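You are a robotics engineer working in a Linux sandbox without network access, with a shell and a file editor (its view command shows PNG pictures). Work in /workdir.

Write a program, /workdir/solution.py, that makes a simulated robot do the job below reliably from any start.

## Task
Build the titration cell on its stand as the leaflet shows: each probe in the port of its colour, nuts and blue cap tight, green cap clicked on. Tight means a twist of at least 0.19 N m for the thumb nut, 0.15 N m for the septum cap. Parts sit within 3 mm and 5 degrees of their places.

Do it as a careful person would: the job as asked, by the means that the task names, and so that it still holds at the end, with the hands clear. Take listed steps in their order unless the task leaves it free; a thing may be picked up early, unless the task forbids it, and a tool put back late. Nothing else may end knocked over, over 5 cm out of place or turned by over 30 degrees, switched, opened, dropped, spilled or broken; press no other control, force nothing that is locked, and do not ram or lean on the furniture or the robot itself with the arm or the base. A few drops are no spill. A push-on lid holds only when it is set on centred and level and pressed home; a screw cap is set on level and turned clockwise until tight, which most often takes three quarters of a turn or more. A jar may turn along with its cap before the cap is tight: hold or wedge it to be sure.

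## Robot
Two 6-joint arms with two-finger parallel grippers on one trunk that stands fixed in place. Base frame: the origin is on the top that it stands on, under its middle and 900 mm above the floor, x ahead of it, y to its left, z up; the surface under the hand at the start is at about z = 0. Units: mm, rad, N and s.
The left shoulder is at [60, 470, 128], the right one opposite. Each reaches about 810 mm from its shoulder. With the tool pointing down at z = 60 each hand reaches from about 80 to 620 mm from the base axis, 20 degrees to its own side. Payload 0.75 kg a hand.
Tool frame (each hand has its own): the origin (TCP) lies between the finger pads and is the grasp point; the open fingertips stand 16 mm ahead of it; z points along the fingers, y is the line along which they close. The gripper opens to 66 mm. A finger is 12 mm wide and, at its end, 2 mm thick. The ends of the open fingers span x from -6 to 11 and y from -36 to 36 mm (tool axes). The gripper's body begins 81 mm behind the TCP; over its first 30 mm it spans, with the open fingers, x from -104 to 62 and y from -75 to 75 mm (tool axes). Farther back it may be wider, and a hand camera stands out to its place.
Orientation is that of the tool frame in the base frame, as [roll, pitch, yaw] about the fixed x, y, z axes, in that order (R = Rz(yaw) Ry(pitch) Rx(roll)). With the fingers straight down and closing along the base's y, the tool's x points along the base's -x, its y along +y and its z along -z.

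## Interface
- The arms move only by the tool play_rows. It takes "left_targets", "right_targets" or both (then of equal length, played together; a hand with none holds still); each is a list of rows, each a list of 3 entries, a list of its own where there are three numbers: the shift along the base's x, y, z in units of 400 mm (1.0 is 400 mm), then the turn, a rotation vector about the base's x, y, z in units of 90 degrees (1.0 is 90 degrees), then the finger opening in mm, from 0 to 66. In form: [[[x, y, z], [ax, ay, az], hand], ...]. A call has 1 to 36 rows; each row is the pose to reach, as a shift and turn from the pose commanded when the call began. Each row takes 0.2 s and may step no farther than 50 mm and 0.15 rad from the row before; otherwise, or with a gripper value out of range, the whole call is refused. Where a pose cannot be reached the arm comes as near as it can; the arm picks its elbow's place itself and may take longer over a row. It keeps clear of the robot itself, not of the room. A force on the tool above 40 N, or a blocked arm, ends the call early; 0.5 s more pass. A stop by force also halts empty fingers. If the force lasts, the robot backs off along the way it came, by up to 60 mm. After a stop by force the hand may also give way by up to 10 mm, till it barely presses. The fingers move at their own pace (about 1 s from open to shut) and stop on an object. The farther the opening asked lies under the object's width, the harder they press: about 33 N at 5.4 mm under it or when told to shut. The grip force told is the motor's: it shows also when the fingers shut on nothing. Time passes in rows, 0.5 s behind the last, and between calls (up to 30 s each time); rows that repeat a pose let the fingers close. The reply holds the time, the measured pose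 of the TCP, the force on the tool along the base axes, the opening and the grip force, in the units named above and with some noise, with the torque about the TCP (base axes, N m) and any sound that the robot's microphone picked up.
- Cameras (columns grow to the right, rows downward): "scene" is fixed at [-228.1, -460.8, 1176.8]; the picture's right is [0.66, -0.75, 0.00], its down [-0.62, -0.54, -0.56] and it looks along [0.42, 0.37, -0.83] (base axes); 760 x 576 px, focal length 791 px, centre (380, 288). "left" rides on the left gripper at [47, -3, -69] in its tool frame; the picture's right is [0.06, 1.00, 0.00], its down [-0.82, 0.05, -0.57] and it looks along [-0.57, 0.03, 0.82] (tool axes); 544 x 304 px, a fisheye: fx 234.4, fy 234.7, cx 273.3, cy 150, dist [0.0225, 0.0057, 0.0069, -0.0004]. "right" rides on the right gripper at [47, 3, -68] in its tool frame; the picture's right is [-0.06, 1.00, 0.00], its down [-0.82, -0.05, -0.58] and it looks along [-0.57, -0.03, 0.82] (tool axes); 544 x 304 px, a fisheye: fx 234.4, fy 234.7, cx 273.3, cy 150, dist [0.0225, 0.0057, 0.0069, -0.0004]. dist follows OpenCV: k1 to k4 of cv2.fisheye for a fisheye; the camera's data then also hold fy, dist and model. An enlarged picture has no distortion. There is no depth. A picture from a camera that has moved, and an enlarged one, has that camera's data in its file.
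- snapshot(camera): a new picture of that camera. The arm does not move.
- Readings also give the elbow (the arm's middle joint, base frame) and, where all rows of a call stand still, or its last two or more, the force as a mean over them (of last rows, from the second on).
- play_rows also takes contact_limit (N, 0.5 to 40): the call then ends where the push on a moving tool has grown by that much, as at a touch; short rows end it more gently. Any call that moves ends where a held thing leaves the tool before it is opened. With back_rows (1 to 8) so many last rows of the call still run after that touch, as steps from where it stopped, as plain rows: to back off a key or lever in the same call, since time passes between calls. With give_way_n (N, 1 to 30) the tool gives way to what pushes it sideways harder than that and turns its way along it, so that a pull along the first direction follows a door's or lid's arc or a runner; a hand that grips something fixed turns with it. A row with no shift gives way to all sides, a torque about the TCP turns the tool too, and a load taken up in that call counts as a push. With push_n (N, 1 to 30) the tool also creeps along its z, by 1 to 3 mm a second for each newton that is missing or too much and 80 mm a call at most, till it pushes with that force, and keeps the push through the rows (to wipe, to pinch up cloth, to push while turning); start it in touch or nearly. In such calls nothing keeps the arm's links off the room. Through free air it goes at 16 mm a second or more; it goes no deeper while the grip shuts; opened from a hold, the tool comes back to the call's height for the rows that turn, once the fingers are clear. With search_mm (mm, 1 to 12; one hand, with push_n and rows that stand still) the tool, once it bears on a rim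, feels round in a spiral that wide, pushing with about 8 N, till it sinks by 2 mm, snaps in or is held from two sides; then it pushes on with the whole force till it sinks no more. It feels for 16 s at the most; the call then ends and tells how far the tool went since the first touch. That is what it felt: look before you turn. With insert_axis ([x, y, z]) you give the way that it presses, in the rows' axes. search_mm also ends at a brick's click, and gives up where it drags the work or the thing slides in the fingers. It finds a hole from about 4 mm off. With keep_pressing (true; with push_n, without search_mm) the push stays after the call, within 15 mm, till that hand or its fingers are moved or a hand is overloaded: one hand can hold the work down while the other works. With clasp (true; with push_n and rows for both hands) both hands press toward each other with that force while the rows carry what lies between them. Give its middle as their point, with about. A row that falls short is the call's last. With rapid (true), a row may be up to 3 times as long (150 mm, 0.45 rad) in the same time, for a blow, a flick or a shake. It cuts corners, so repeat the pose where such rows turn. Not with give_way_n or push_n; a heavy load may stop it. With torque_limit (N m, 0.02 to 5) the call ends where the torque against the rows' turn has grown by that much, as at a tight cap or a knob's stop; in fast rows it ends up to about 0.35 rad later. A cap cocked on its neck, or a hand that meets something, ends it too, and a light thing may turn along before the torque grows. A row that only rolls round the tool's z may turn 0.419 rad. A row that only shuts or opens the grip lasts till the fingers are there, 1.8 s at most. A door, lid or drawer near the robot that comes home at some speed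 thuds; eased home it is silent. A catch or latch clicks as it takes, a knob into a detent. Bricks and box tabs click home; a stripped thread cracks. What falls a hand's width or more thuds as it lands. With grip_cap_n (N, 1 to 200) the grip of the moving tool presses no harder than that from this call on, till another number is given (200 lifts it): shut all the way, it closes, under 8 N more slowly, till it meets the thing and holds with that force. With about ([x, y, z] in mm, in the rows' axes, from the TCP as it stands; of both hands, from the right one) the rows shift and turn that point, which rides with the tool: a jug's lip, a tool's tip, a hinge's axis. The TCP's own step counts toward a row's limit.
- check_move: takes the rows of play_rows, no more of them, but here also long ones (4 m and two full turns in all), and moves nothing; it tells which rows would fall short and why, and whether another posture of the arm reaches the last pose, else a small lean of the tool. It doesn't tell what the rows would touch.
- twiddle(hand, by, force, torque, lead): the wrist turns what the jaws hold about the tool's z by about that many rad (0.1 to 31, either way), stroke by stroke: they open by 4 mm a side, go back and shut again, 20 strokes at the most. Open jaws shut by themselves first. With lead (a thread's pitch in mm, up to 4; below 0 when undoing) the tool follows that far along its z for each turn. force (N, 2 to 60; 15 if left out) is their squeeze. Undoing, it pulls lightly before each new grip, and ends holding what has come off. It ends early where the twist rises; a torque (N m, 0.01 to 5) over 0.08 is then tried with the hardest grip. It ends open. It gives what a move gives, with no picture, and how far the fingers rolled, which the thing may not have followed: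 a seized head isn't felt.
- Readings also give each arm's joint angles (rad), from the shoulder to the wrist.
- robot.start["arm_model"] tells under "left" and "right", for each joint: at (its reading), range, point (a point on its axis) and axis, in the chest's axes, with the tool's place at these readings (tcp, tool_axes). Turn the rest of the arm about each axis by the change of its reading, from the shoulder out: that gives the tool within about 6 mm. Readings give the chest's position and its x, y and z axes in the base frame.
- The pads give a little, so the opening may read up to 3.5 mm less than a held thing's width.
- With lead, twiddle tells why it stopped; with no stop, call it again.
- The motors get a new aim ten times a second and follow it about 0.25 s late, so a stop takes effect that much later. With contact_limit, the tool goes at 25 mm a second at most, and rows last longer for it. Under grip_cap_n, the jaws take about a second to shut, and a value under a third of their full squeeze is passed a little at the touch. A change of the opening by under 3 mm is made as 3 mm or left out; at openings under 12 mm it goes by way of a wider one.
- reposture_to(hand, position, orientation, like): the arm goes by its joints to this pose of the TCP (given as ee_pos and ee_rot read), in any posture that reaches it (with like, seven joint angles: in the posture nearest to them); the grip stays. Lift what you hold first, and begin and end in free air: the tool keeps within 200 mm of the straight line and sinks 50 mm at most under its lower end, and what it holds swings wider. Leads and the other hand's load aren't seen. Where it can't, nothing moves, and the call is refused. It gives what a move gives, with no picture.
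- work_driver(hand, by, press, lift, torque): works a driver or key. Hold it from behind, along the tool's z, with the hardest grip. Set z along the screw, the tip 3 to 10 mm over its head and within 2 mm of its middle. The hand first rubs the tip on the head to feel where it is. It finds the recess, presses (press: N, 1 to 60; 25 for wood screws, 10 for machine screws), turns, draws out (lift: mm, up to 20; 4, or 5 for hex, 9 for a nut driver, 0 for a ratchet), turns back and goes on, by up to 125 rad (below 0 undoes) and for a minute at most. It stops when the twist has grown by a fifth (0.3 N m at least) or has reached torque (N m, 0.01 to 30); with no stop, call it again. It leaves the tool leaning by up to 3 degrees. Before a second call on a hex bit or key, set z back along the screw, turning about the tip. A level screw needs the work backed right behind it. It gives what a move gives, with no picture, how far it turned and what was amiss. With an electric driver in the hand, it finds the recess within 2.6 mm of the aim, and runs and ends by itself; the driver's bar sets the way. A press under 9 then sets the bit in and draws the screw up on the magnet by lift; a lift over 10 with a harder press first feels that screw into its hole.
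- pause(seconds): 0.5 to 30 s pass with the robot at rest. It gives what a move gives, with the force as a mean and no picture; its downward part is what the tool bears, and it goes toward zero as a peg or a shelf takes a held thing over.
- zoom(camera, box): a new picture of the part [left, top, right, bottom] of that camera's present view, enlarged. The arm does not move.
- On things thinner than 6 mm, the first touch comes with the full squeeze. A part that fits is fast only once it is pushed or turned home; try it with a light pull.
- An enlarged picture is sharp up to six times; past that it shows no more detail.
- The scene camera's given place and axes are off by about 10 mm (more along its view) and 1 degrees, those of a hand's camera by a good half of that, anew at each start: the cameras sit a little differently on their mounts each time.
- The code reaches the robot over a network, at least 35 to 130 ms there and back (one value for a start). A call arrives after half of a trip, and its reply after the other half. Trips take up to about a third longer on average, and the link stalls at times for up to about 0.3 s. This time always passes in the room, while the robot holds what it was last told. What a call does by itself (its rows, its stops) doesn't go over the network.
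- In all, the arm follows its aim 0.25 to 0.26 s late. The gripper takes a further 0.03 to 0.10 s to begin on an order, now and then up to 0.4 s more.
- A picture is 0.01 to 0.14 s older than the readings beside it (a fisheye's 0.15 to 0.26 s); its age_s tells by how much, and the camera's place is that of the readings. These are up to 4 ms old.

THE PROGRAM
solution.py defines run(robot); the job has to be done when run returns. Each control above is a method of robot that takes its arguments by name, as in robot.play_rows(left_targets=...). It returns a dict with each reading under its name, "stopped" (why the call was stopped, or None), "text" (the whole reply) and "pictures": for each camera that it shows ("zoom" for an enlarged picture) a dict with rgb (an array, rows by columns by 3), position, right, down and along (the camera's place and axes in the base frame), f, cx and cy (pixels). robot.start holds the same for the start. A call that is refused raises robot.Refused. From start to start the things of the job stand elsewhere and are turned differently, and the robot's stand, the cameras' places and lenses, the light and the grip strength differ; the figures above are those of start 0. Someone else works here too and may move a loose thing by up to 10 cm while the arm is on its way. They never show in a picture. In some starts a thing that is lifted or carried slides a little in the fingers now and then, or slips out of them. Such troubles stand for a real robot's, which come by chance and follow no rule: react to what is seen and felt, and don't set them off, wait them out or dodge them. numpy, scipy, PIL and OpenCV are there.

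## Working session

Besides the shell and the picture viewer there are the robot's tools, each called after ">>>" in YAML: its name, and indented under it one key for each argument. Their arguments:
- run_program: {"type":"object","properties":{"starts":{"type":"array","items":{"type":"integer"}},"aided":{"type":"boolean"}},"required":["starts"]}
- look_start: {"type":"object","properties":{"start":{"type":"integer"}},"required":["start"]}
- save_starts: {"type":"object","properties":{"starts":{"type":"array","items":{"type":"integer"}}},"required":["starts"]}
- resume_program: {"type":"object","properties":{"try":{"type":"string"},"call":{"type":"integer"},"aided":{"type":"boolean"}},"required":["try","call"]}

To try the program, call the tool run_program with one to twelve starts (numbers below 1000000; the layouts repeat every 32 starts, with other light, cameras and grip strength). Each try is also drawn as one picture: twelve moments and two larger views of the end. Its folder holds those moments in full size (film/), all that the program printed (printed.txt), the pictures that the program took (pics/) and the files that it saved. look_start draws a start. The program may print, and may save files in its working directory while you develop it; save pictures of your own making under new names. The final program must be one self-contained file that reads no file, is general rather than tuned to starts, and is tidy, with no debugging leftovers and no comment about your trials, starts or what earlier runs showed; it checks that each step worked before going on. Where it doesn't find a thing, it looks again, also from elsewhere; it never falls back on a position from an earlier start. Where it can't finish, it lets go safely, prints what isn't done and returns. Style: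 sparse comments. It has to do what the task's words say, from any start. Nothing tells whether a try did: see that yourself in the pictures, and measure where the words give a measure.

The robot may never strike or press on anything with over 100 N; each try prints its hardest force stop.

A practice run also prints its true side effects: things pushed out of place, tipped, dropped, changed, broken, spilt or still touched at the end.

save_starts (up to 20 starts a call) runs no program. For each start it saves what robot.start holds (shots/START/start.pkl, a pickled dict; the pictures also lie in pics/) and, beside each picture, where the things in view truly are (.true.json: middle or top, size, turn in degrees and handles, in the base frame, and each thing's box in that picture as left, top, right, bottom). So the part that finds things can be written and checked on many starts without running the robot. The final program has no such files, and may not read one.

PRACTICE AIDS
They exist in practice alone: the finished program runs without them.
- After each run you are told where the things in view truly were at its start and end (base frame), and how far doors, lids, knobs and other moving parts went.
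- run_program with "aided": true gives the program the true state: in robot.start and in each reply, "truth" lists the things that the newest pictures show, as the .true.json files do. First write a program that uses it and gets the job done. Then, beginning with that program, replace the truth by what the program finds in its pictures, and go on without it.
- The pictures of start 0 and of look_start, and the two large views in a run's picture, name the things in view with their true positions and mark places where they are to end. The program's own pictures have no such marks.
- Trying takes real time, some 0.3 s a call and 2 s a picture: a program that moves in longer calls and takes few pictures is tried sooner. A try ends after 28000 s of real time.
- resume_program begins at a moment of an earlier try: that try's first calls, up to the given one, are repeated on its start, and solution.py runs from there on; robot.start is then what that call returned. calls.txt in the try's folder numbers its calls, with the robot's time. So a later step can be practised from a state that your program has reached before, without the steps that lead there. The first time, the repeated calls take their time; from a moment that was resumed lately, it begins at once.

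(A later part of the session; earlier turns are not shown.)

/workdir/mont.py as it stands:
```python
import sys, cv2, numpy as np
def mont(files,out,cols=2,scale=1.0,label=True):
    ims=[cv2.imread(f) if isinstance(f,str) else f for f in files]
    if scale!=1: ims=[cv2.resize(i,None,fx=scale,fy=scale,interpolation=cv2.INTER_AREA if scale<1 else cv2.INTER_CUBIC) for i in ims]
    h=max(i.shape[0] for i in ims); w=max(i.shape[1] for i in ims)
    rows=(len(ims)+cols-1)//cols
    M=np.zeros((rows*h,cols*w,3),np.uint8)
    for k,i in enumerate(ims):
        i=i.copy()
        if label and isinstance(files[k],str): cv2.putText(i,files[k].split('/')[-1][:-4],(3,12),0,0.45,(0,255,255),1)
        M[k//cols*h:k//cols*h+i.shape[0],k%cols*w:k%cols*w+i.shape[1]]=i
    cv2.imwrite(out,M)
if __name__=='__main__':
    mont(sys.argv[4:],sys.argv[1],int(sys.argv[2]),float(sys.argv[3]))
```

View /workdir/tmp/a.png

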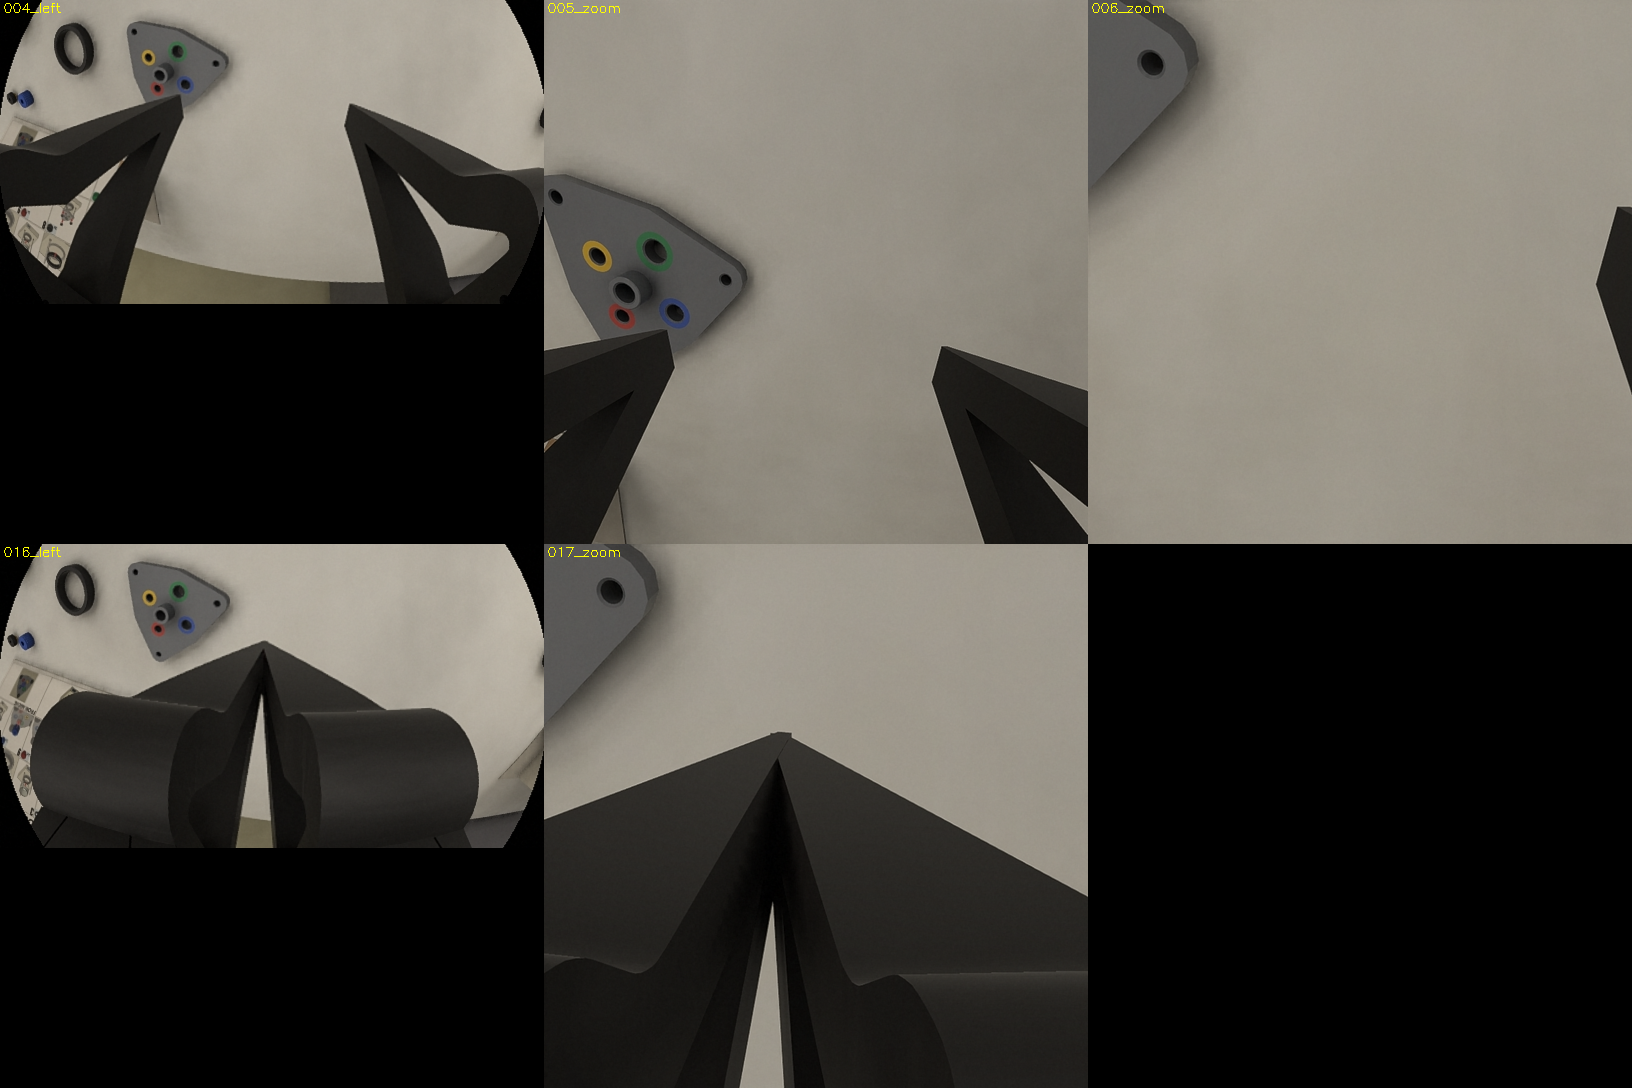

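```bash
mkdir -p /workdir/dev; cd /workdir/dev; cat > base0.py <<'E'
import numpy as np, pickle, time
from scipy.spatial.transform import Rotation as Rot
np.set_printoptions(suppress=True, precision=2, linewidth=160)
def rv(v): return Rot.from_rotvec(v).as_matrix()
def lg(R): return Rot.from_matrix(R).as_rotvec()
def Rz(a): return rv([0,0,a])
DOWN=np.diag([-1.,1,-1])
SH={'left':np.array([60,470,128.]),'right':np.array([60,-470,128.])}
def orient(hand,p,roll=0,tilt=0):
    az=np.arctan2(p[1]-SH[hand][1],p[0]-SH[hand][0])
    return Rz(az)@rv([0,-tilt,0])@Rz(roll)@DOWN
class Arm:
    def __init__(s,robot,hand):
        s.r=robot; s.h=hand; s.take(robot.start); s.cp=s.p.copy(); s.cR=s.R.copy(); s.w=66; s.log=[]
    def take(s,d):
        s.d=d; s.p=np.array(d[s.h+'_ee_pos']); s.R=Rot.from_euler('xyz',d[s.h+'_ee_rot']).as_matrix(); s.q=np.array(d[s.h+'_joint angles']); s.F=np.array(d[s.h+'_ft_force']); s.width=d[s.h+'_width']
    def rel(s,dp,dr=(0,0,0),w=None,step=45,hold=0,**kw):
        if w is not None: s.w=w
        dp=np.array(dp,float); dr=np.array(dr,float)
        n=max(1,int(np.ceil(max(np.linalg.norm(dp)/step,np.linalg.norm(dr)/0.14))))
        rows=[[list(map(float,dp*i/n/400)),list(map(float,dr*i/n/(np.pi/2))),float(s.w)] for i in range(1,n+1)]
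        rows+=[rows[-1]]*hold
        d=s.r.play_rows(**{s.h+'_targets':rows},**kw); s.take(d)
        s.cp=s.cp+dp; s.cR=rv(dr)@s.cR
        if d['stopped']: print('STOP',d['stopped']); s.cp=s.p.copy(); s.cR=s.R.copy()
        return d
    def go(s,p,R,w=None,**kw): return s.rel(np.array(p)-s.cp,lg(R@s.cR.T),w,**kw)
    def shot(s,box=None,tag=''):
        d=s.r.zoom(camera=s.h,box=box) if box is not None else s.r.snapshot(camera=s.h)
        pic=d['pictures']['zoom' if box is not None else s.h]
        import cv2
        rec={k:v for k,v in pic.items() if k!='rgb'}
        rec.update(png=cv2.imencode('.png',pic['rgb'][...,::-1])[1],hand=s.h,p=s.p,R=s.R,q=s.q,cp=s.cp,cR=s.cR,F=s.F,width=s.width,tag=tag,truth=d.get('truth'))
        s.log.append(rec); return pic
def things(robot):
    return {(t['name'],i):t for i,t in enumerate(robot.start['truth'])}
E
cat > e1.py <<'E'
def run(robot):
    rng=np.random.default_rng(1)
    T={t['name']:t for t in robot.start['truth']}
    st=np.array(T['cell stirrer stand']['centre'])
    hand='left' if np.linalg.norm(st-SH['left'])<np.linalg.norm(st-SH['right']) else 'right'
    a=Arm(robot,hand); o=Arm(robot,'right' if hand=='left' else 'left')
    p=SH[o.h]+[250,0,150]; o.go(p,orient(o.h,p))
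    a.take(o.d)
    p=a.cp.copy(); p[2]=260; a.go(p,a.cR)
    t0=time.time()
    for k in range(30):
        for _ in range(1000):
            p=st+[rng.uniform(-110,90),rng.uniform(-110,130),0]; p[2]=rng.uniform(215,300)
            roll=rng.uniform(-2.2,2.2) if k%2 else rng.uniform(-.5,.5); tilt=rng.uniform(-0.3,0.7) if k%3==0 else 0
            R=orient(hand,p,roll,tilt)
            w=p-200*R[:,2]
            cam=p+R@[47,0,-69]; d=st-cam; d=R.T@d/np.linalg.norm(d)
            if np.linalg.norm(w-SH[hand])<585 and np.linalg.norm((w-SH[hand])[:2])>150 and d@[-.2,0,.98]>0.93 and p[0]>190 and p[0]<420: break
        if np.linalg.norm(lg(R@a.cR.T))>1.5: a.go((p+a.cp)/2,orient(hand,(p+a.cp)/2))
        a.go(p,R,hold=2)
        a.take(robot.pause(seconds=0.5))
        a.shot([100,0,444,150])
        print(k,a.p-a.cp,np.degrees(lg(a.R@a.cR.T)),a.q,a.d['t'],round(time.time()-t0))
    pickle.dump(dict(log=a.log,start={k:v for k,v in robot.start.items() if k!='pictures'}),open('log.pkl','wb'))
E
cat base0.py e1.py > ../solution.py
```

```text
(no output)
```

>>> run_program:
  starts: [1,6,7,10]
  aided: true

```text
start 1: the program ran to its end; ended at 135 s after 103 calls; force stops 0; side effects: none; picture: runs/005_start1/film.png
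truly, at the start (base frame, mm): cell stirrer stand middle [271.0, 177.0, 77.0], turned -88.0 degrees; centring ring middle [402.0, 342.0, 8.0], turned -102.0 degrees; glass titration cell middle [119.0, 302.0, 41.0], turned 87.0 degrees; stirring cross middle [525.0, -226.0, 6.0], turned 74.0 degrees; seal ring middle [214.0, 567.0, 6.0], turned 103.0 degrees; cell head middle [388.0, 509.0, 16.0], turned 91.0 degrees; rubber septum middle [528.0, 129.0, 7.0], turned 14.0 degrees; drying tube middle [410.0, -65.0, 101.0], turned -89.0 degrees; platinum electrode middle [412.0, -165.0, 67.0], turned -89.0 degrees; dosing tip middle [411.0, -115.0, 63.0], turned -89.0 degrees; drain tube middle [410.0, -15.0, 63.0], turned -89.0 degrees; thumb nut middle [425.0, 230.0, 9.0], turned 57.0 degrees; thumb nut middle [82.0, -9.0, 9.0], turned 109.0 degrees; thumb nut middle [423.0, -302.0, 9.0], turned -2.0 degrees; septum cap middle [212.0, -143.0, 13.0], turned 132.0 degrees; vent cap middle [266.0, -134.0, 14.0], turned 8.0 degrees
truly, at the end (base frame, mm): cell stirrer stand middle [271.0, 177.0, 77.0], turned -88.0 degrees; centring ring middle [402.0, 342.0, 8.0], turned -102.0 degrees; glass titration cell middle [119.0, 302.0, 41.0], turned 87.0 degrees; stirring cross middle [525.0, -226.0, 6.0], turned 74.0 degrees; seal ring middle [214.0, 567.0, 6.0], turned 103.0 degrees; cell head middle [388.0, 509.0, 16.0], turned 91.0 degrees; rubber septum middle [528.0, 129.0, 7.0], turned 14.0 degrees; drying tube middle [410.0, -65.0, 101.0], turned -89.0 degrees; platinum electrode middle [412.0, -165.0, 67.0], turned -89.0 degrees; dosing tip middle [411.0, -115.0, 63.0], turned -89.0 degrees; drain tube middle [410.0, -15.0, 63.0], turned -89.0 degrees; thumb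 nut middle [425.0, 230.0, 9.0], turned 57.0 degrees; thumb nut middle [82.0, -9.0, 9.0], turned 109.0 degrees; thumb nut middle [423.0, -302.0, 9.0], turned -2.0 degrees; septum cap middle [212.0, -143.0, 13.0], turned 132.0 degrees; vent cap middle [266.0, -134.0, 14.0], turned 8.0 degrees
 17
3 [-0.83  1.12  3.73] [ 0.86  1.53 -0.27] [ 0.89 -0.67  0.    2.06  0.02  1.45 -1.71] 21.0 22
4 [-0.64  1.68  0.93] [-0.1   1.03 -0.15] [ 0.78  0.04  0.    1.31  0.01  1.81 -0.47] 25.1 26
5 [ 0.68  0.06 -2.1 ] [-0.01  0.61 -0.25] [0.95 0.   0.   1.6  0.01 1.54 0.61] 28.6 30
6 [-1.73 -0.51 -1.71] [0.54 0.78 0.01] [ 0.77 -0.07  0.    1.65  0.    1.38  0.34] 31.1 35
7 [ 2.02 -0.13  0.53] [ 0.46 -0.65 -0.2 ] [ 0.83 -0.19  0.    1.78 -0.01  1.55  1.41] 34.8 39
8 [-1.96  1.1   1.51] [-0.29  0.13  0.31] [ 0.73 -0.14  0.    1.71  0.01  1.57  0.3 ] 38.5 43
9 [-1.9   1.61  1.63] [ 0.   -0.67 -0.45] [ 0.73  0.08  0.    1.44 -0.01  1.7   1.18] 42.0 47
10 [-2.03  2.38 -0.46] [-0.06  1.01  0.45] [ 1.07  0.05  0.    1.36  0.02  1.74 -0.32] 47.4 54
11 [-0.57  1.81  2.08] [-0.48  0.11 -0.45] [0.91 0.08 0.   1.26 0.01 1.8  0.57] 51.1 58
12 [1.01 1.74 1.33] [0.09 0.63 0.54] [ 0.93 -0.14  0.    1.53  0.01  1.7   0.23] 53.8 62
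13 [-1.98  1.35  3.47] [0.52 1.13 0.47] [ 1.02  0.03  0.    1.53  0.01  1.59 -1.3 ] 59.3 67
14 [ 0.54  1.21 -5.71] [ 0.68  1.23 -0.01] [1.11 0.02 0.   1.52 0.01 1.62 0.07] 63.4 71
15 [-0.14 -0.31 -2.23] [1.36 1.99 0.21] [ 0.69 -0.06  0.    1.55  0.    1.5  -1.86] 68.8 76
16 [3.   1.29 1.22] [-0.02  1.1   0.01] [ 0.92 -0.28  0.    1.76  0.02  1.68 -0.37] 72.9 80
17 [-1.59  1.81 -0.19] [ 0.31 -0.49 -0.39] [ 0.81  0.22  0.    1.24 -0.01  1.68  1.52] 78.8 85
18 [ 0.19 -1.25 -2.82] [0.23 0.65 0.37] [1.01 0.18 0.   1.28 0.01 1.78 0.45] 82.9 89
19 [ 2.2  -1.76 -2.12] [2.02 1.19 0.46] [ 1.05  0.04  0.    1.44  0.    1.71 -2.12] 89.5 96
20 [-0.36  1.17 -1.13] [0.1  1.12 0.25] [ 1.07  0.18  0.    1.13  0.02  1.84 -0.48] 96.2 103
21 [-0.5  -0.77  4.12] [ 0.44 -0.57 -0.21] [ 0.81 -0.63  0.    2.12 -0.01  1.35  1.55] 102.4 109
22 [-0.41  2.12  2.07] [-0.58  0.45  0.38] [0.76 0.01 0.   1.5  0.01 1.64 0.26] 106.5 113
23 [-0.83  1.87  1.09] [-0.1  -0.44  0.09] [ 0.78  0.03  0.    1.33 -0.    1.78  1.02] 109.8 118
24 [-1.66  1.37  2.47] [-0.18  1.26  0.55] [ 0.98  0.35  0.    0.92  0.02  2.11 -0.24] 114.1 122
25 [-0.17 -3.2  -3.48] [ 0.21  1.33 -0.01] [0.75 0.19 0.   1.16 0.01 1.81 0.13] 117.2 126
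26 [-0.41  0.45  0.98] [0.2  1.07 0.42] [ 1.03  0.29  0.    0.95  0.02  1.92 -0.34] 120.5 129
27 [-0.46  1.14  1.42] [0.64 1.54 0.55] [ 1.06  0.4   0.    0.86  0.02  2.07 -0.98] 123.6 133
28 [2.49 0.05 3.5 ] [-0.6   0.15  0.  ] [ 0.72 -0.31  0.    1.65  0.01  1.79  0.28] 128.9 138
29 [-1.82  2.29  2.61] [1.13 1.55 0.32] [ 0.7  -0.13  0.    1.49  0.    1.82 -2.1 ] 135.0 144

start 6: the program ran to its end; ended at 123 s after 99 calls; force stops 0; side effects: none; picture: runs/005_start6/film.png
truly, at the start (base frame, mm): cell stirrer stand middle [305.0, 150.0, 77.0], turned -90.0 degrees; centring ring middle [486.0, 228.0, 8.0], turned 145.0 degrees; glass titration cell middle [172.0, 347.0, 41.0], turned 89.0 degrees; stirring cross middle [341.0, -199.0, 10.0], turned 69.0 degrees; seal ring middle [281.0, 564.0, 6.0], turned -20.0 degrees; cell head middle [454.0, 439.0, 16.0], turned -85.0 degrees; rubber septum middle [329.0, -122.0, 11.0], turned -134.0 degrees; drying tube middle [420.0, -70.0, 101.0], turned -90.0 degrees; platinum electrode middle [420.0, -170.0, 67.0], turned -90.0 degrees; dosing tip middle [420.0, -120.0, 63.0], turned -90.0 degrees; drain tube middle [420.0, -20.0, 63.0], turned -90.0 degrees; thumb nut middle [320.0, 302.0, 9.0], turned -142.0 degrees; thumb nut middle [231.0, -160.0, 13.0], turned 73.0 degrees; thumb nut middle [367.0, 4.0, 13.0], turned 34.0 degrees; septum cap middle [507.0, -85.0, 11.0], turned 49.0 degrees; vent cap middle [296.0, -302.0, 10.0], turned -118.0 degrees
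truly, at the end (base frame, mm): cell stirrer stand middle [305.0, 150.0, 77.0], turned -90.0 degrees; centring ring middle [486.0, 228.0, 8.0], turned 145.0 degrees; glass titration cell middle [172.0, 347.0, 41.0], turned 89.0 degrees; stirring cross middle [341.0, -199.0, 10.0], turned 69.0 degrees; seal ring middle [281.0, 564.0, 6.0], turned -20.0 degrees; cell head middle [454.0, 439.0, 16.0], turned -85.0 degrees; rubber septum middle [329.0, -122.0, 11.0], turned -134.0 degrees; drying tube middle [420.0, -70.0, 101.0], turned -90.0 degrees; platinum electrode middle [420.0, -170.0, 67.0], turned -90.0 degrees; dosing tip middle [420.0, -120.0, 63.0], turned -90.0 degrees; drain tube middle [420.0, -20.0, 63.0], turned -90.0 degrees; thumb nut middle [320.0, 302.0, 9.0], turned -142.0 degrees; thumb nut middle [231.0, -160.0, 13.0], turned 73.0 degrees; thumb nut middle [367.0, 4.0, 13.0], turned 34.0 degrees; vent cap middle [296.0, -302.0, 10.0], turned -118.0 degrees; probe holder middle [340.0, -95.0, 37.0], turned -90.0 degrees
.61 -0.03] 14.9 15
3 [ 0.07 -0.28  5.33] [ 1.41  1.48 -0.2 ] [ 0.86 -0.52  0.    1.96  0.01  1.41 -1.7 ] 20.5 19
4 [-1.44  0.08  2.73] [-0.26  1.1  -0.56] [ 0.77  0.2   0.    1.08  0.02  1.87 -0.47] 24.6 24
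5 [ 1.78 -0.74 -1.1 ] [-0.14  0.64  0.12] [0.92 0.15 0.   1.41 0.01 1.59 0.62] 28.2 27
6 [ 2.57 -1.01 -1.51] [-0.06  0.98  0.14] [0.75 0.08 0.   1.46 0.01 1.4  0.33] 30.8 31
7 [ 2.92 -0.73  1.83] [ 0.47 -0.65  0.03] [ 0.81 -0.04  0.    1.62 -0.01  1.56  1.41] 34.5 36
8 [-2.66  1.6   4.01] [-0.54 -0.01  0.05] [0.72 0.   0.   1.55 0.01 1.59 0.3 ] 38.3 41
9 [-1.7   0.51  3.43] [ 0.13 -0.41 -0.19] [ 0.72  0.25  0.    1.21 -0.01  1.77  1.18] 41.8 45
10 [-1.53  0.68  3.24] [-0.11  1.3   0.01] [ 1.03  0.21  0.    1.14  0.02  1.81 -0.33] 47.4 50
11 [ 1.02 -0.06  2.66] [-0.08  0.12  0.01] [ 1.05 -0.13  0.    1.65  0.    1.62  0.98] 51.5 55
12 [-1.96  2.22  3.01] [-0.45  0.3  -0.03] [0.97 0.03 0.   1.51 0.01 1.65 0.49] 54.3 59
13 [-2.18  0.02  1.92] [0.02 1.05 0.21] [ 0.96  0.51  0.    0.76  0.02  1.88 -0.34] 57.7 62
14 [ 0.7  -2.72 -2.75] [-0.11  1.   -0.21] [0.87 0.24 0.   1.15 0.02 1.77 0.33] 61.0 65
15 [0.41 1.   3.09] [-0.16  1.81  0.73] [ 0.87  0.5   0.    0.76  0.03  2.08 -0.58] 64.6 69
16 [-0.15 -1.01 -1.3 ] [ 0.54  1.72 -0.14] [ 1.11  0.17  0.    1.32  0.02  1.68 -0.2 ] 67.4 73
17 [-0.35 -0.58  3.8 ] [-0.48 -0.31 -0.32] [0.79 0.19 0.   1.09 0.   1.85 0.83] 71.5 77
18 [ 0.79 -1.22  3.02] [-0.32  0.87 -0.  ] [ 0.79 -0.21  0.    1.77  0.02  1.37  0.26] 74.7 80
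19 [0.5  1.04 2.7 ] [0.05 1.58 0.43] [ 1.04  0.31  0.    0.94  0.02  1.9  -0.48] 78.4 84
20 [-0.74  0.14  0.64] [-0.21  1.06 -0.2 ] [0.7  0.3  0.   1.02 0.02 1.84 0.01] 82.0 88
21 [0.44 1.55 2.27] [0.15 1.66 0.36] [ 0.86  0.29  0.    1.03  0.02  1.76 -0.53] 85.4 91
22 [ 2.01 -1.87  4.26] [-0.07  1.3   0.1 ] [ 0.9  -0.12  0.    1.62  0.02  1.66 -0.3 ] 88.1 95
23 [1.24 0.85 2.93] [1.25 1.62 0.27] [ 0.91  0.32  0.    0.95  0.01  1.91 -2.08] 94.5 101
24 [ 2.64 -1.35  2.85] [-0.34  1.    0.61] [ 0.98  0.25  0.    1.14  0.02  1.83 -0.37] 100.8 108
25 [-0.41 -2.16 -2.69] [ 0.17  1.14 -0.38] [0.94 0.25 0.   1.07 0.02 1.84 0.46] 104.4 112
26 [ 2.45 -1.57 -1.45] [-0.09  1.5   0.3 ] [ 0.68  0.17  0.    1.23  0.02  1.76 -0.21] 107.3 116
27 [-0.28  0.59  3.42] [1.53 1.7  0.3 ] [ 0.81  0.35  0.    0.95  0.    1.99 -2.05] 113.7 122
28 [ 1.76 -0.54 -1.98] [ 0.06  0.72 -0.12] [0.82 0.14 0.   1.39 0.01 1.61 0.44] 120.2 128
29 [ 1.53 -1.57  1.26] [ 0.23  0.15 -0.11] [ 1.07 -0.02  0.    1.6   0.    1.57  0.95] 123.0 131

start 7: the program ran to its end; ended at 119 s after 97 calls; force stops 0; side effects: none; picture: runs/005_start7/film.png
truly, at the start (base frame, mm): cell stirrer stand middle [286.0, -42.0, 77.0], turned -177.0 degrees; centring ring middle [473.0, -64.0, 8.0], turned 98.0 degrees; glass titration cell middle [236.0, 148.0, 41.0], turned 94.0 degrees; stirring cross middle [628.0, -345.0, 6.0], turned -140.0 degrees; seal ring middle [97.0, 304.0, 6.0], turned -105.0 degrees; cell head middle [544.0, 295.0, 16.0], turned -17.0 degrees; rubber septum middle [415.0, 42.0, 7.0], turned 147.0 degrees; drying tube middle [427.0, -276.0, 101.0], turned -91.0 degrees; platinum electrode middle [425.0, -376.0, 67.0], turned -91.0 degrees; dosing tip middle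 [426.0, -326.0, 63.0], turned -91.0 degrees; drain tube middle [428.0, -226.0, 63.0], turned -91.0 degrees; thumb nut middle [227.0, -409.0, 9.0], turned -85.0 degrees; thumb nut middle [87.0, -328.0, 9.0], turned 76.0 degrees; thumb nut middle [55.0, -185.0, 9.0], turned -60.0 degrees; septum cap middle [330.0, -217.0, 15.0], turned 20.0 degrees; vent cap middle [179.0, -170.0, 10.0], turned 79.0 degrees
truly, at the end (base frame, mm): cell stirrer stand middle [286.0, -42.0, 77.0], turned -177.0 degrees; centring ring middle [473.0, -64.0, 8.0], turned 98.0 degrees; glass titration cell middle [236.0, 148.0, 41.0], turned 94.0 degrees; stirring cross middle [628.0, -345.0, 6.0], turned -140.0 degrees; seal ring middle [97.0, 304.0, 6.0], turned -105.0 degrees; cell head middle [544.0, 295.0, 16.0], turned -17.0 degrees; rubber septum middle [415.0, 42.0, 7.0], turned 147.0 degrees; drying tube middle [427.0, -276.0, 101.0], turned -91.0 degrees; platinum electrode middle [425.0, -376.0, 67.0], turned -91.0 degrees; dosing tip middle [426.0, -326.0, 63.0], turned -91.0 degrees; drain tube middle [428.0, -226.0, 63.0], turned -91.0 degrees; thumb nut middle [227.0, -409.0, 9.0], turned -85.0 degrees; thumb nut middle [87.0, -328.0, 9.0], turned 76.0 degrees; thumb nut middle [55.0, -185.0, 9.0], turned -60.0 degrees; septum cap middle [330.0, -217.0, 15.0], turned 20.0 degrees; vent cap middle [179.0, -170.0, 10.0], turned 79.0 degrees
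 0.85  0.34  0.    1.03  0.01  1.67 -1.74] 22.3 23
4 [ 4.5   3.12 -8.14] [-0.38  0.99  0.12] [ 0.94  0.18  0.    1.22  0.01  1.76 -0.43] 26.2 26
5 [ 0.9   0.3  -2.46] [-1.   -0.14  0.  ] [ 0.94  0.43  0.    0.77 -0.01  1.95  1.92] 32.5 32
6 [  1.59   1.1  -11.8 ] [-1.13  0.55  0.15] [1.22 0.21 0.   1.38 0.   1.45 0.23] 38.6 39
7 [-1.25  0.08 -4.42] [-0.27  0.31  0.16] [1.14 0.41 0.   0.86 0.   1.87 0.19] 41.1 42
8 [ -0.68   1.25 -13.03] [-1.3   0.72  0.36] [1.1  0.36 0.   1.13 0.   1.68 0.29] 43.6 46
9 [-0.26  0.91 -8.31] [-1.24  0.78  0.22] [ 1.16 -0.15  0.    1.86  0.01  0.79 -0.34] 47.1 50
10 [-1.19 -1.18 -2.08] [-0.02 -0.03  0.09] [ 1.05  0.23  0.    1.29  0.    1.63 -0.01] 50.5 54
11 [ 0.    1.24 -1.9 ] [-0.36 -0.04  0.02] [ 1.09  0.26  0.    1.04 -0.    1.85  0.48] 53.4 58
12 [-1.86 -2.26 -4.08] [-0.31  0.44 -0.25] [1.19 0.4  0.   0.97 0.   1.57 0.12] 56.3 63
13 [-0.17  0.9  -0.35] [-0.36 -0.67  0.35] [ 1.16  0.42  0.    0.99 -0.01  1.73  1.22] 60.2 67
14 [ -0.15   1.7  -10.79] [-0.93  1.06  0.06] [ 0.95  0.41  0.    1.06  0.01  1.7  -0.46] 64.5 72
15 [-0.07 -0.57 -2.04] [-0.35  0.83 -0.29] [ 1.24  0.41  0.    1.01  0.01  1.76 -0.95] 67.8 75
16 [  0.5    2.91 -11.67] [-1.17  0.68  0.26] [1.02 0.34 0.   1.11 0.   1.71 0.21] 72.2 80
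17 [-0.95  0.49 -3.03] [-0.15  0.02  0.35] [ 1.12  0.36  0.    0.88 -0.    1.91  0.35] 74.7 83
18 [-0.85 -0.43 -5.67] [-0.66  0.69  0.07] [ 1.14 -0.22  0.    1.89  0.01  1.14 -0.47] 78.2 87
19 [ 1.66 -0.91 -2.18] [-0.08  0.33 -0.09] [ 1.19  0.2   0.    1.21  0.01  1.74 -0.26] 80.9 90
20 [ 0.1  -1.07 -2.73] [-0.28  0.5  -0.35] [ 1.09  0.46  0.    0.8   0.01  1.89 -0.46] 83.5 92
21 [ -0.06   2.1  -10.64] [-1.8   1.52  0.11] [ 1.    0.1   0.    1.45  0.01  1.29 -1.97] 87.8 97
22 [ 0.61 -1.43 -1.89] [-0.28  0.1   0.17] [ 1.24  0.17  0.    1.24  0.    1.74 -0.31] 92.1 102
23 [-1.24 -0.36 -1.68] [-0.48  0.61 -0.1 ] [ 1.16  0.26  0.    1.04  0.01  1.85 -1.08] 95.3 105
24 [ 1.25  1.76 -7.09] [-0.77  0.88  0.13] [ 1.17  0.07  0.    1.43  0.01  1.49 -0.03] 99.0 110
25 [-1.03 -0.66 -3.38] [-0.48 -0.31  0.35] [ 1.03  0.29  0.    1.02 -0.01  1.84  0.97] 102.9 115
26 [ 0.56 -0.51 -3.56] [ 0.04  0.08 -0.27] [1.09 0.4  0.   0.88 0.   1.85 0.  ] 106.6 119
27 [-0.97  2.03 -4.53] [-0.89 -0.05  0.18] [ 1.04  0.45  0.    0.79 -0.01  1.85  1.3 ] 110.7 123
28 [  1.84   0.76 -12.21] [-1.29  1.1  -0.21] [ 1.07  0.46  0.    0.97  0.01  1.74 -0.47] 116.2 129
29 [  1.6    2.84 -12.88] [-0.96  0.72  0.03] [1.1  0.34 0.   0.97 0.   1.86 0.14] 119.4 133

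start 10: the program ran to its end; ended at 122 s after 101 calls; force stops 0; side effects: none; picture: runs/005_start10/film.png
truly, at the start (base frame, mm): cell stirrer stand middle [305.0, -50.0, 77.0], turned -90.0 degrees; centring ring middle [473.0, -88.0, 8.0], turned -63.0 degrees; glass titration cell middle [206.0, 121.0, 41.0], turned -41.0 degrees; stirring cross middle [158.0, -129.0, 6.0], turned -146.0 degrees; seal ring middle [174.0, 321.0, 6.0], turned 56.0 degrees; cell head middle [416.0, 334.0, 16.0], turned 90.0 degrees; rubber septum middle [412.0, 144.0, 7.0], turned -44.0 degrees; drying tube middle [410.0, -284.0, 101.0], turned -85.0 degrees; platinum electrode middle [419.0, -383.0, 67.0], turned -85.0 degrees; dosing tip middle [414.0, -334.0, 63.0], turned -85.0 degrees; drain tube middle [405.0, -234.0, 63.0], turned -85.0 degrees; thumb nut middle [494.0, -287.0, 9.0], turned -180.0 degrees; thumb nut middle [548.0, -351.0, 9.0], turned 174.0 degrees; thumb nut middle [239.0, -297.0, 13.0], turned 32.0 degrees; septum cap middle [141.0, -213.0, 11.0], turned -35.0 degrees; vent cap middle [362.0, -394.0, 14.0], turned 82.0 degrees
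truly, at the end (base frame, mm): cell stirrer stand middle [305.0, -50.0, 77.0], turned -90.0 degrees; centring ring middle [473.0, -88.0, 8.0], turned -63.0 degrees; glass titration cell middle [206.0, 121.0, 41.0], turned -41.0 degrees; stirring cross middle [158.0, -129.0, 6.0], turned -146.0 degrees; seal ring middle [174.0, 321.0, 6.0], turned 56.0 degrees; cell head middle [416.0, 334.0, 16.0], turned 90.0 degrees; rubber septum middle [412.0, 144.0, 7.0], turned -44.0 degrees; drying tube middle [410.0, -284.0, 101.0], turned -85.0 degrees; platinum electrode middle [419.0, -383.0, 67.0], turned -85.0 degrees; dosing tip middle [414.0, -334.0, 63.0], turned -85.0 degrees; drain tube middle [405.0, -234.0, 63.0], turned -85.0 degrees; thumb nut middle [494.0, -287.0, 9.0], turned -180.0 degrees; thumb nut middle [548.0, -351.0, 9.0], turned 174.0 degrees; thumb nut middle [239.0, -297.0, 13.0], turned 32.0 degrees; septum cap middle [141.0, -213.0, 11.0], turned -35.0 degrees; vent cap middle [362.0, -394.0, 14.0], turned 82.0 degrees
 0.8  -4.79] [-0.88  1.33  0.58] [ 1.01 -0.3   0.    1.85  0.02  1.08 -0.99] 20.9 23
4 [-0.68 -1.45 -2.14] [-0.19  0.54  0.31] [ 1.08  0.19  0.    1.2   0.01  1.76 -0.31] 24.2 26
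5 [-1.63 -0.33 -2.69] [-0.72  1.45 -0.38] [ 0.81  0.49  0.    0.78  0.01  1.9  -1.73] 28.1 30
6 [ 0.97  3.08 -9.26] [-0.75  0.73  0.28] [1.07 0.25 0.   1.11 0.01 1.7  0.32] 33.4 35
7 [-0.56 -0.88 -2.59] [-1.45  0.73 -0.32] [ 1.14  0.51  0.    0.84  0.    1.83 -2.18] 39.8 43
8 [-0.64  0.45 -8.82] [-0.94  0.75  0.4 ] [1.11 0.2  0.   1.36 0.01 1.6  0.23] 46.0 49
9 [ -0.1    2.38 -12.25] [-1.77  1.92  0.15] [ 1.    0.23  0.    1.23  0.01  1.29 -1.5 ] 51.3 54
10 [  2.7    1.78 -11.65] [-1.14  0.98  0.24] [1.1  0.44 0.   0.94 0.01 1.8  0.38] 56.7 60
11 [ 1.15  2.09 -8.  ] [-0.83  0.39  0.13] [1.13 0.22 0.   1.26 0.   1.67 0.82] 59.4 64
12 [-0.19  0.62 -7.08] [-0.92  0.81  0.01] [ 1.   -0.06  0.    1.74  0.    1.   -0.01] 62.6 68
13 [-0.5  -1.01 -2.82] [-0.03  0.44 -0.06] [1.11 0.44 0.   1.   0.01 1.71 0.03] 65.5 71
14 [ 1.68  3.4  -7.47] [-0.43  0.62  0.28] [1.15 0.16 0.   1.28 0.01 1.72 0.1 ] 68.2 75
15 [ 0.73 -1.07 -2.24] [-0.69  1.21 -0.56] [ 1.2   0.41  0.    1.01  0.02  1.76 -0.95] 71.8 79
16 [ -0.1    1.71 -11.57] [-0.96  1.14  0.32] [0.97 0.36 0.   1.09 0.01 1.72 0.21] 76.0 84
17 [-0.61  1.43 -9.84] [-1.43  0.1   0.3 ] [ 1.24  0.32  0.    1.02 -0.01  1.83  1.51] 79.7 87
18 [-0.43  1.24 -5.36] [-0.53  0.76 -0.04] [0.98 0.   0.   1.61 0.01 1.43 0.28] 83.1 90
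19 [-2.37 -0.49 -2.44] [-0.02  0.25  0.18] [0.94 0.47 0.   0.93 0.   1.75 0.5 ] 85.8 93
20 [ 2.71  2.4  -7.1 ] [-0.52  0.97 -0.38] [ 0.96  0.18  0.    1.22  0.01  1.75 -0.12] 88.8 97
21 [ 0.66  1.29 -7.38] [-0.82  1.21 -0.  ] [ 1.15  0.07  0.    1.41  0.01  1.49 -0.26] 91.5 101
22 [-1.16 -1.6  -1.84] [-0.06  1.03 -0.14] [ 0.95  0.34  0.    1.04  0.01  1.77 -0.45] 94.1 104
23 [ 1.92  3.42 -7.52] [-1.94  0.    0.01] [ 1.1   0.16  0.    1.16 -0.02  1.86  2.19] 100.5 110
24 [-1.19 -1.53 -0.59] [-0.34  0.64 -0.15] [ 1.19  0.19  0.    1.2   0.01  1.79 -0.3 ] 106.9 117
25 [-0.35  1.86 -4.79] [-0.59  0.73  0.11] [ 1.13  0.19  0.    1.24  0.01  1.72 -0.1 ] 109.4 120
26 [-0.91  0.03 -2.32] [-0.12  0.82 -0.09] [ 1.09  0.56  0.    0.75  0.01  1.85 -0.28] 112.0 123
27 [ 0.52  2.15 -8.36] [-0.88  1.    0.32] [0.92 0.07 0.   1.46 0.01 1.3  0.26] 115.3 127
28 [-1.76 -1.44 -2.61] [-0.2   1.2  -0.15] [ 1.03  0.45  0.    0.95  0.02  1.75 -0.47] 118.7 131
29 [  1.2    2.54 -11.28] [-1.21  1.06  0.02] [1.05 0.35 0.   0.94 0.01 1.88 0.14] 121.8 135
```

```bash
cd /workdir; ls runs; ls runs/005*
```

```text
002_start0
003_start2
004_start2
005_start1
005_start10
005_start6
005_start7
runs/005_start1:
calls.txt
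film
film.png
log.pkl
pics
printed.txt
solution.py

runs/005_start10:
calls.txt
film
film.png
log.pkl
pics
printed.txt
solution.py

runs/005_start6:
calls.txt
film
film.png
log.pkl
pics
printed.txt
solution.py

runs/005_start7:
calls.txt
film
film.png
log.pkl
pics
printed.txt
solution.py
```

```bash
cd /workdir; python3 -c "
import cv2
i=cv2.imread('runs/005_start1/film.png');print(i.shape); print(cv2.imread('runs/005_start1/film/'+__import__('os').listdir('runs/005_start1/film')[0]).shape)"; cd runs/005_start1/pics; python3 /workdir/mont.py /workdir/tmp/a.png 3 1 $(ls *zoom.png | head -6); du -sh /workdir/runs/005_start1; df -h /workdir
```

```text
(1000, 1280, 3)
(400, 640, 3)
30M	/workdir/runs/005_start1
Filesystem      Size  Used Avail Use% Mounted on
/dev/vda        252G  1.6G   80G   2% /
```

View /workdir/runs/005_start1/film.png

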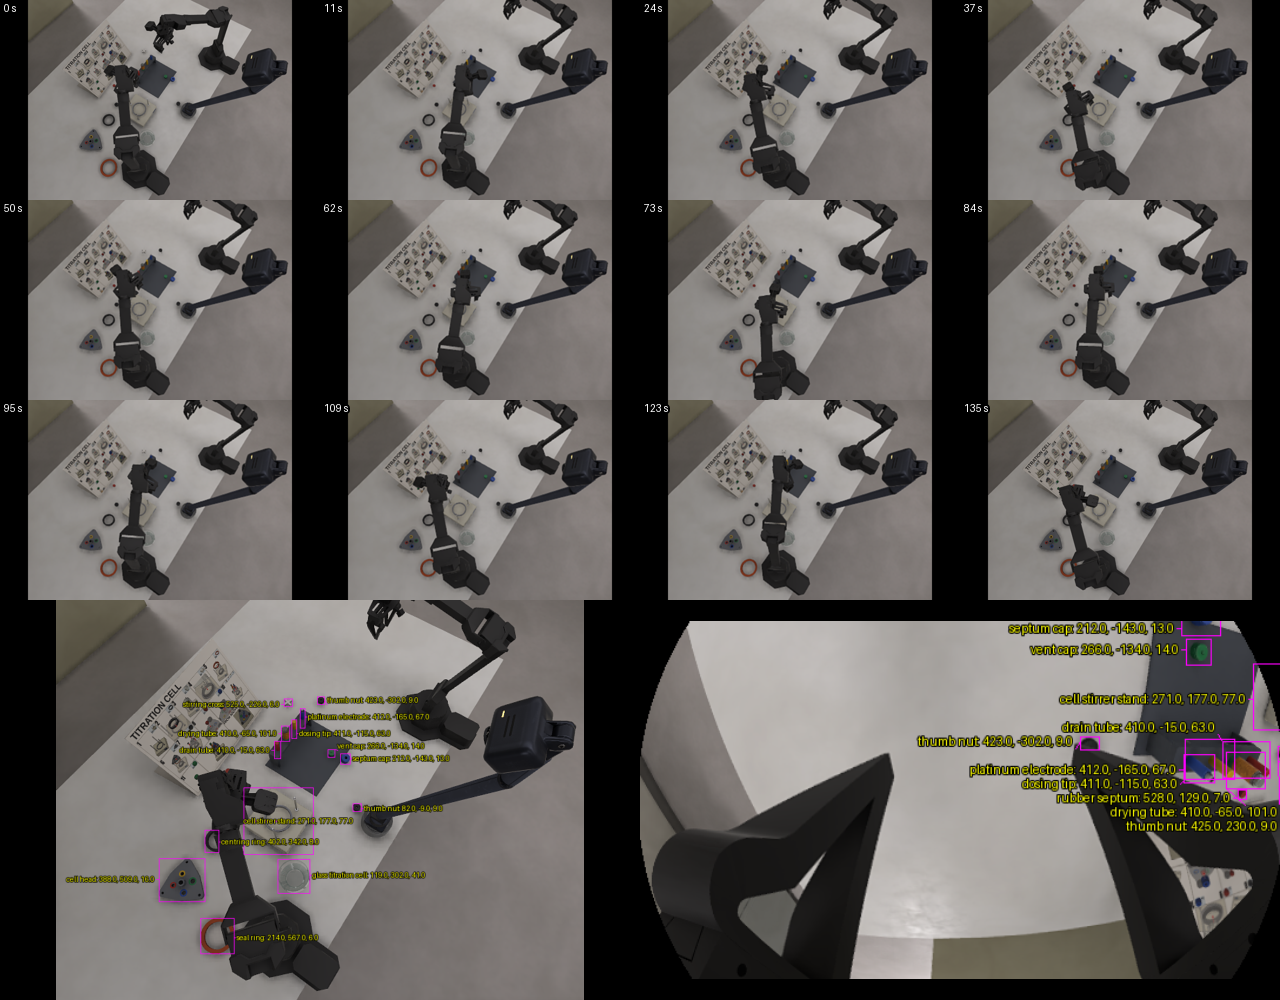

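View /workdir/tmp/a.png

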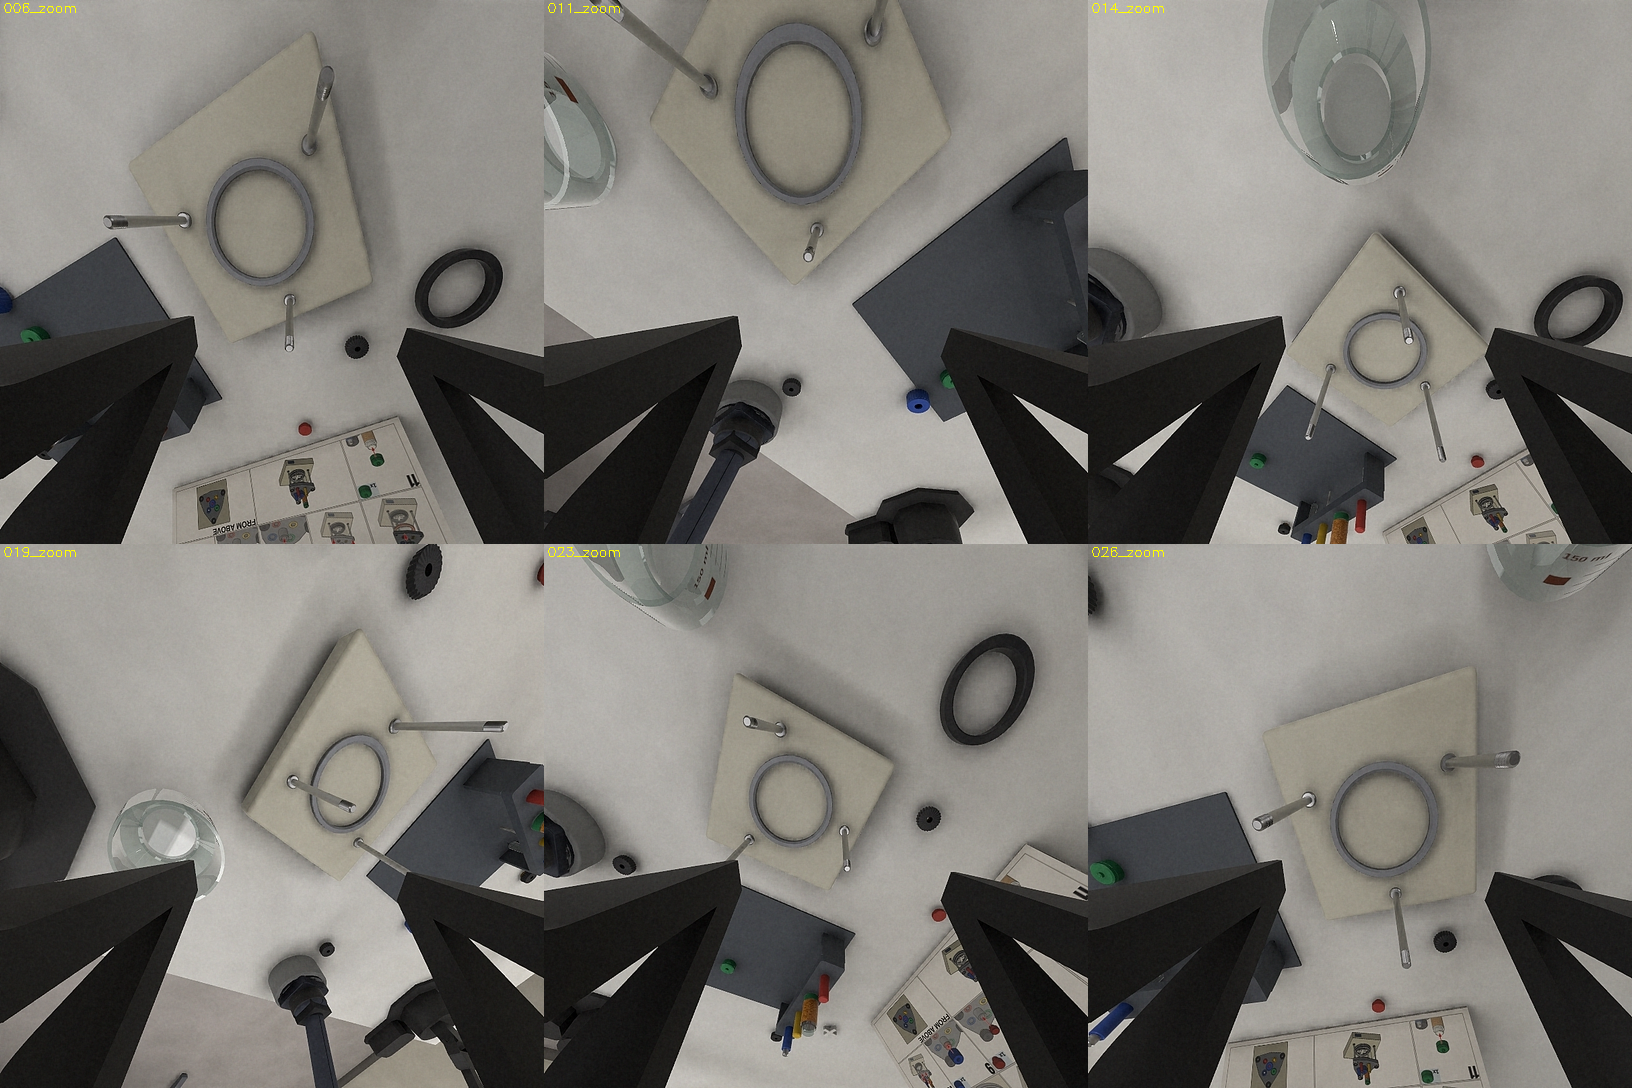

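```bash
cd /workdir/dev; cat > m0.py <<'E'
import json, numpy as np
np.set_printoptions(suppress=True,precision=1,linewidth=150)
def cam(f):
    j=json.load(open(f)); return np.array(j['position']),np.array([j['right'],j['down'],j['along']]),j['f'],j['cx'],j['cy']
def bp(c,uv,z):
    p,R,f,cx,cy=c; d=R.T@np.array([(uv[0]-cx)/f,(uv[1]-cy)/f,1]); return p+d*(z-p[2])/d[2]
def hgt(c,uv,xy):
    p,R,f,cx,cy=c; d=R.T@np.array([(uv[0]-cx)/f,(uv[1]-cy)/f,1]); t=(xy-p[:2])@d[:2]/(d[:2]@d[:2]); return p[2]+t*d[2]
def loc(P,o,yaw):
    a=np.radians(yaw); return (np.array(P)[...,:2]-o[:2])@np.array([[np.cos(a),-np.sin(a)],[np.sin(a),np.cos(a)]])
c=cam('../runs/003_start2/pics/006_zoom.json')
C=np.array([bp(c,u,34) for u in [(405,77),(117,297),(355,530),(647,290)]]); o=C.mean(0); print(o,loc(C,o,-101))
B=np.array([bp(c,u,36) for u in [(235,253),(493,194),(411,416)]]); print(loc(B,o,-101)); 
print([hgt(c,u,b[:2]) for u,b in zip([(190,101),(473,38),(382,274)],B)], [hgt(c,u,b[:2]) for u,b in zip([(195,123),(476,62),(385,297)],B)])
print(loc([bp(c,u,41) for u in [(272,285),(487,280),(385,190),(378,377),(288,283),(472,280)]],o,-101))
print(hgt(c,(362,561),bp(c,(355,530),34)[:2]))
c=cam('../runs/003_start2/pics/007_zoom.json')
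H=np.array([bp(c,u,16) for u in [(142,174),(554,142),(337,424)]]); o=H.mean(0); print(o,loc(H,o,10),np.linalg.norm(loc(H,o,10),axis=1))
for n,u in dict(g=(237,271),y=(369,317),r=(450,212),b=(319,168)).items():
    l=loc(bp(c,u,16),o,10); print(n,l,np.linalg.norm(l),np.degrees(np.arctan2(l[1],l[0])))
print(hgt(c,(331,197),o[:2]), loc(bp(c,(331,197),32),o,10))
print(loc([bp(c,u,16) for u in [(100,175),(108,152),(135,142),(352,105),(566,109),(590,120),(599,138),(522,300),(380,443),(345,455),(310,447),(184,325)]],o,10))
E
python3 m0.py
```

```text
[259.3  56.9  34. ] [[-76.6  81.6]
 [-77.9 -80.5]
 [ 75.3 -80.9]
 [ 79.2  79.8]]
[[-58.1 -31.9]
 [ -1.7  66.1]
 [ 53.8 -31.4]]
[np.float64(148.8579679021958), np.float64(149.4789740407981), np.float64(149.26639549894435)] [np.float64(134.10204685555675), np.float64(133.39547504973393), np.float64(132.67783050646483)]
[[-31.9 -32.5]
 [ 30.7  32.9]
 [-33.8  32.7]
 [ 33.  -30.3]
 [-27.8 -27.1]
 [ 26.2  28.5]]
4.424977280341864
[430.8 398.7  16. ] [[ -0.   64.1]
 [ 55.4 -32.5]
 [-55.3 -31.6]] [64.1 64.2 63.7]
g [-19.9  21.3] 29.184842858847624 133.02175660417058
y [-19.8 -19.7] 27.92409703727204 -135.26973143224413
r [ 21.5 -19.9] 29.27980190058687 -42.687887579095204
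b [21.2 21.2] 29.974895026367694 44.936236207551104
33.80121410260358 [1.5 1.1]
[[ -4.9  74.3]
 [  3.2  77. ]
 [  9.3  72.4]
 [ 45.1  25.4]
 [ 67.5 -29.2]
 [ 66.5 -37.4]
 [ 61.6 -43. ]
 [  1.8 -53.8]
 [-56.4 -45.3]
 [-63.6 -39.1]
 [-64.9 -29.3]
 [-42.   23.9]]
```

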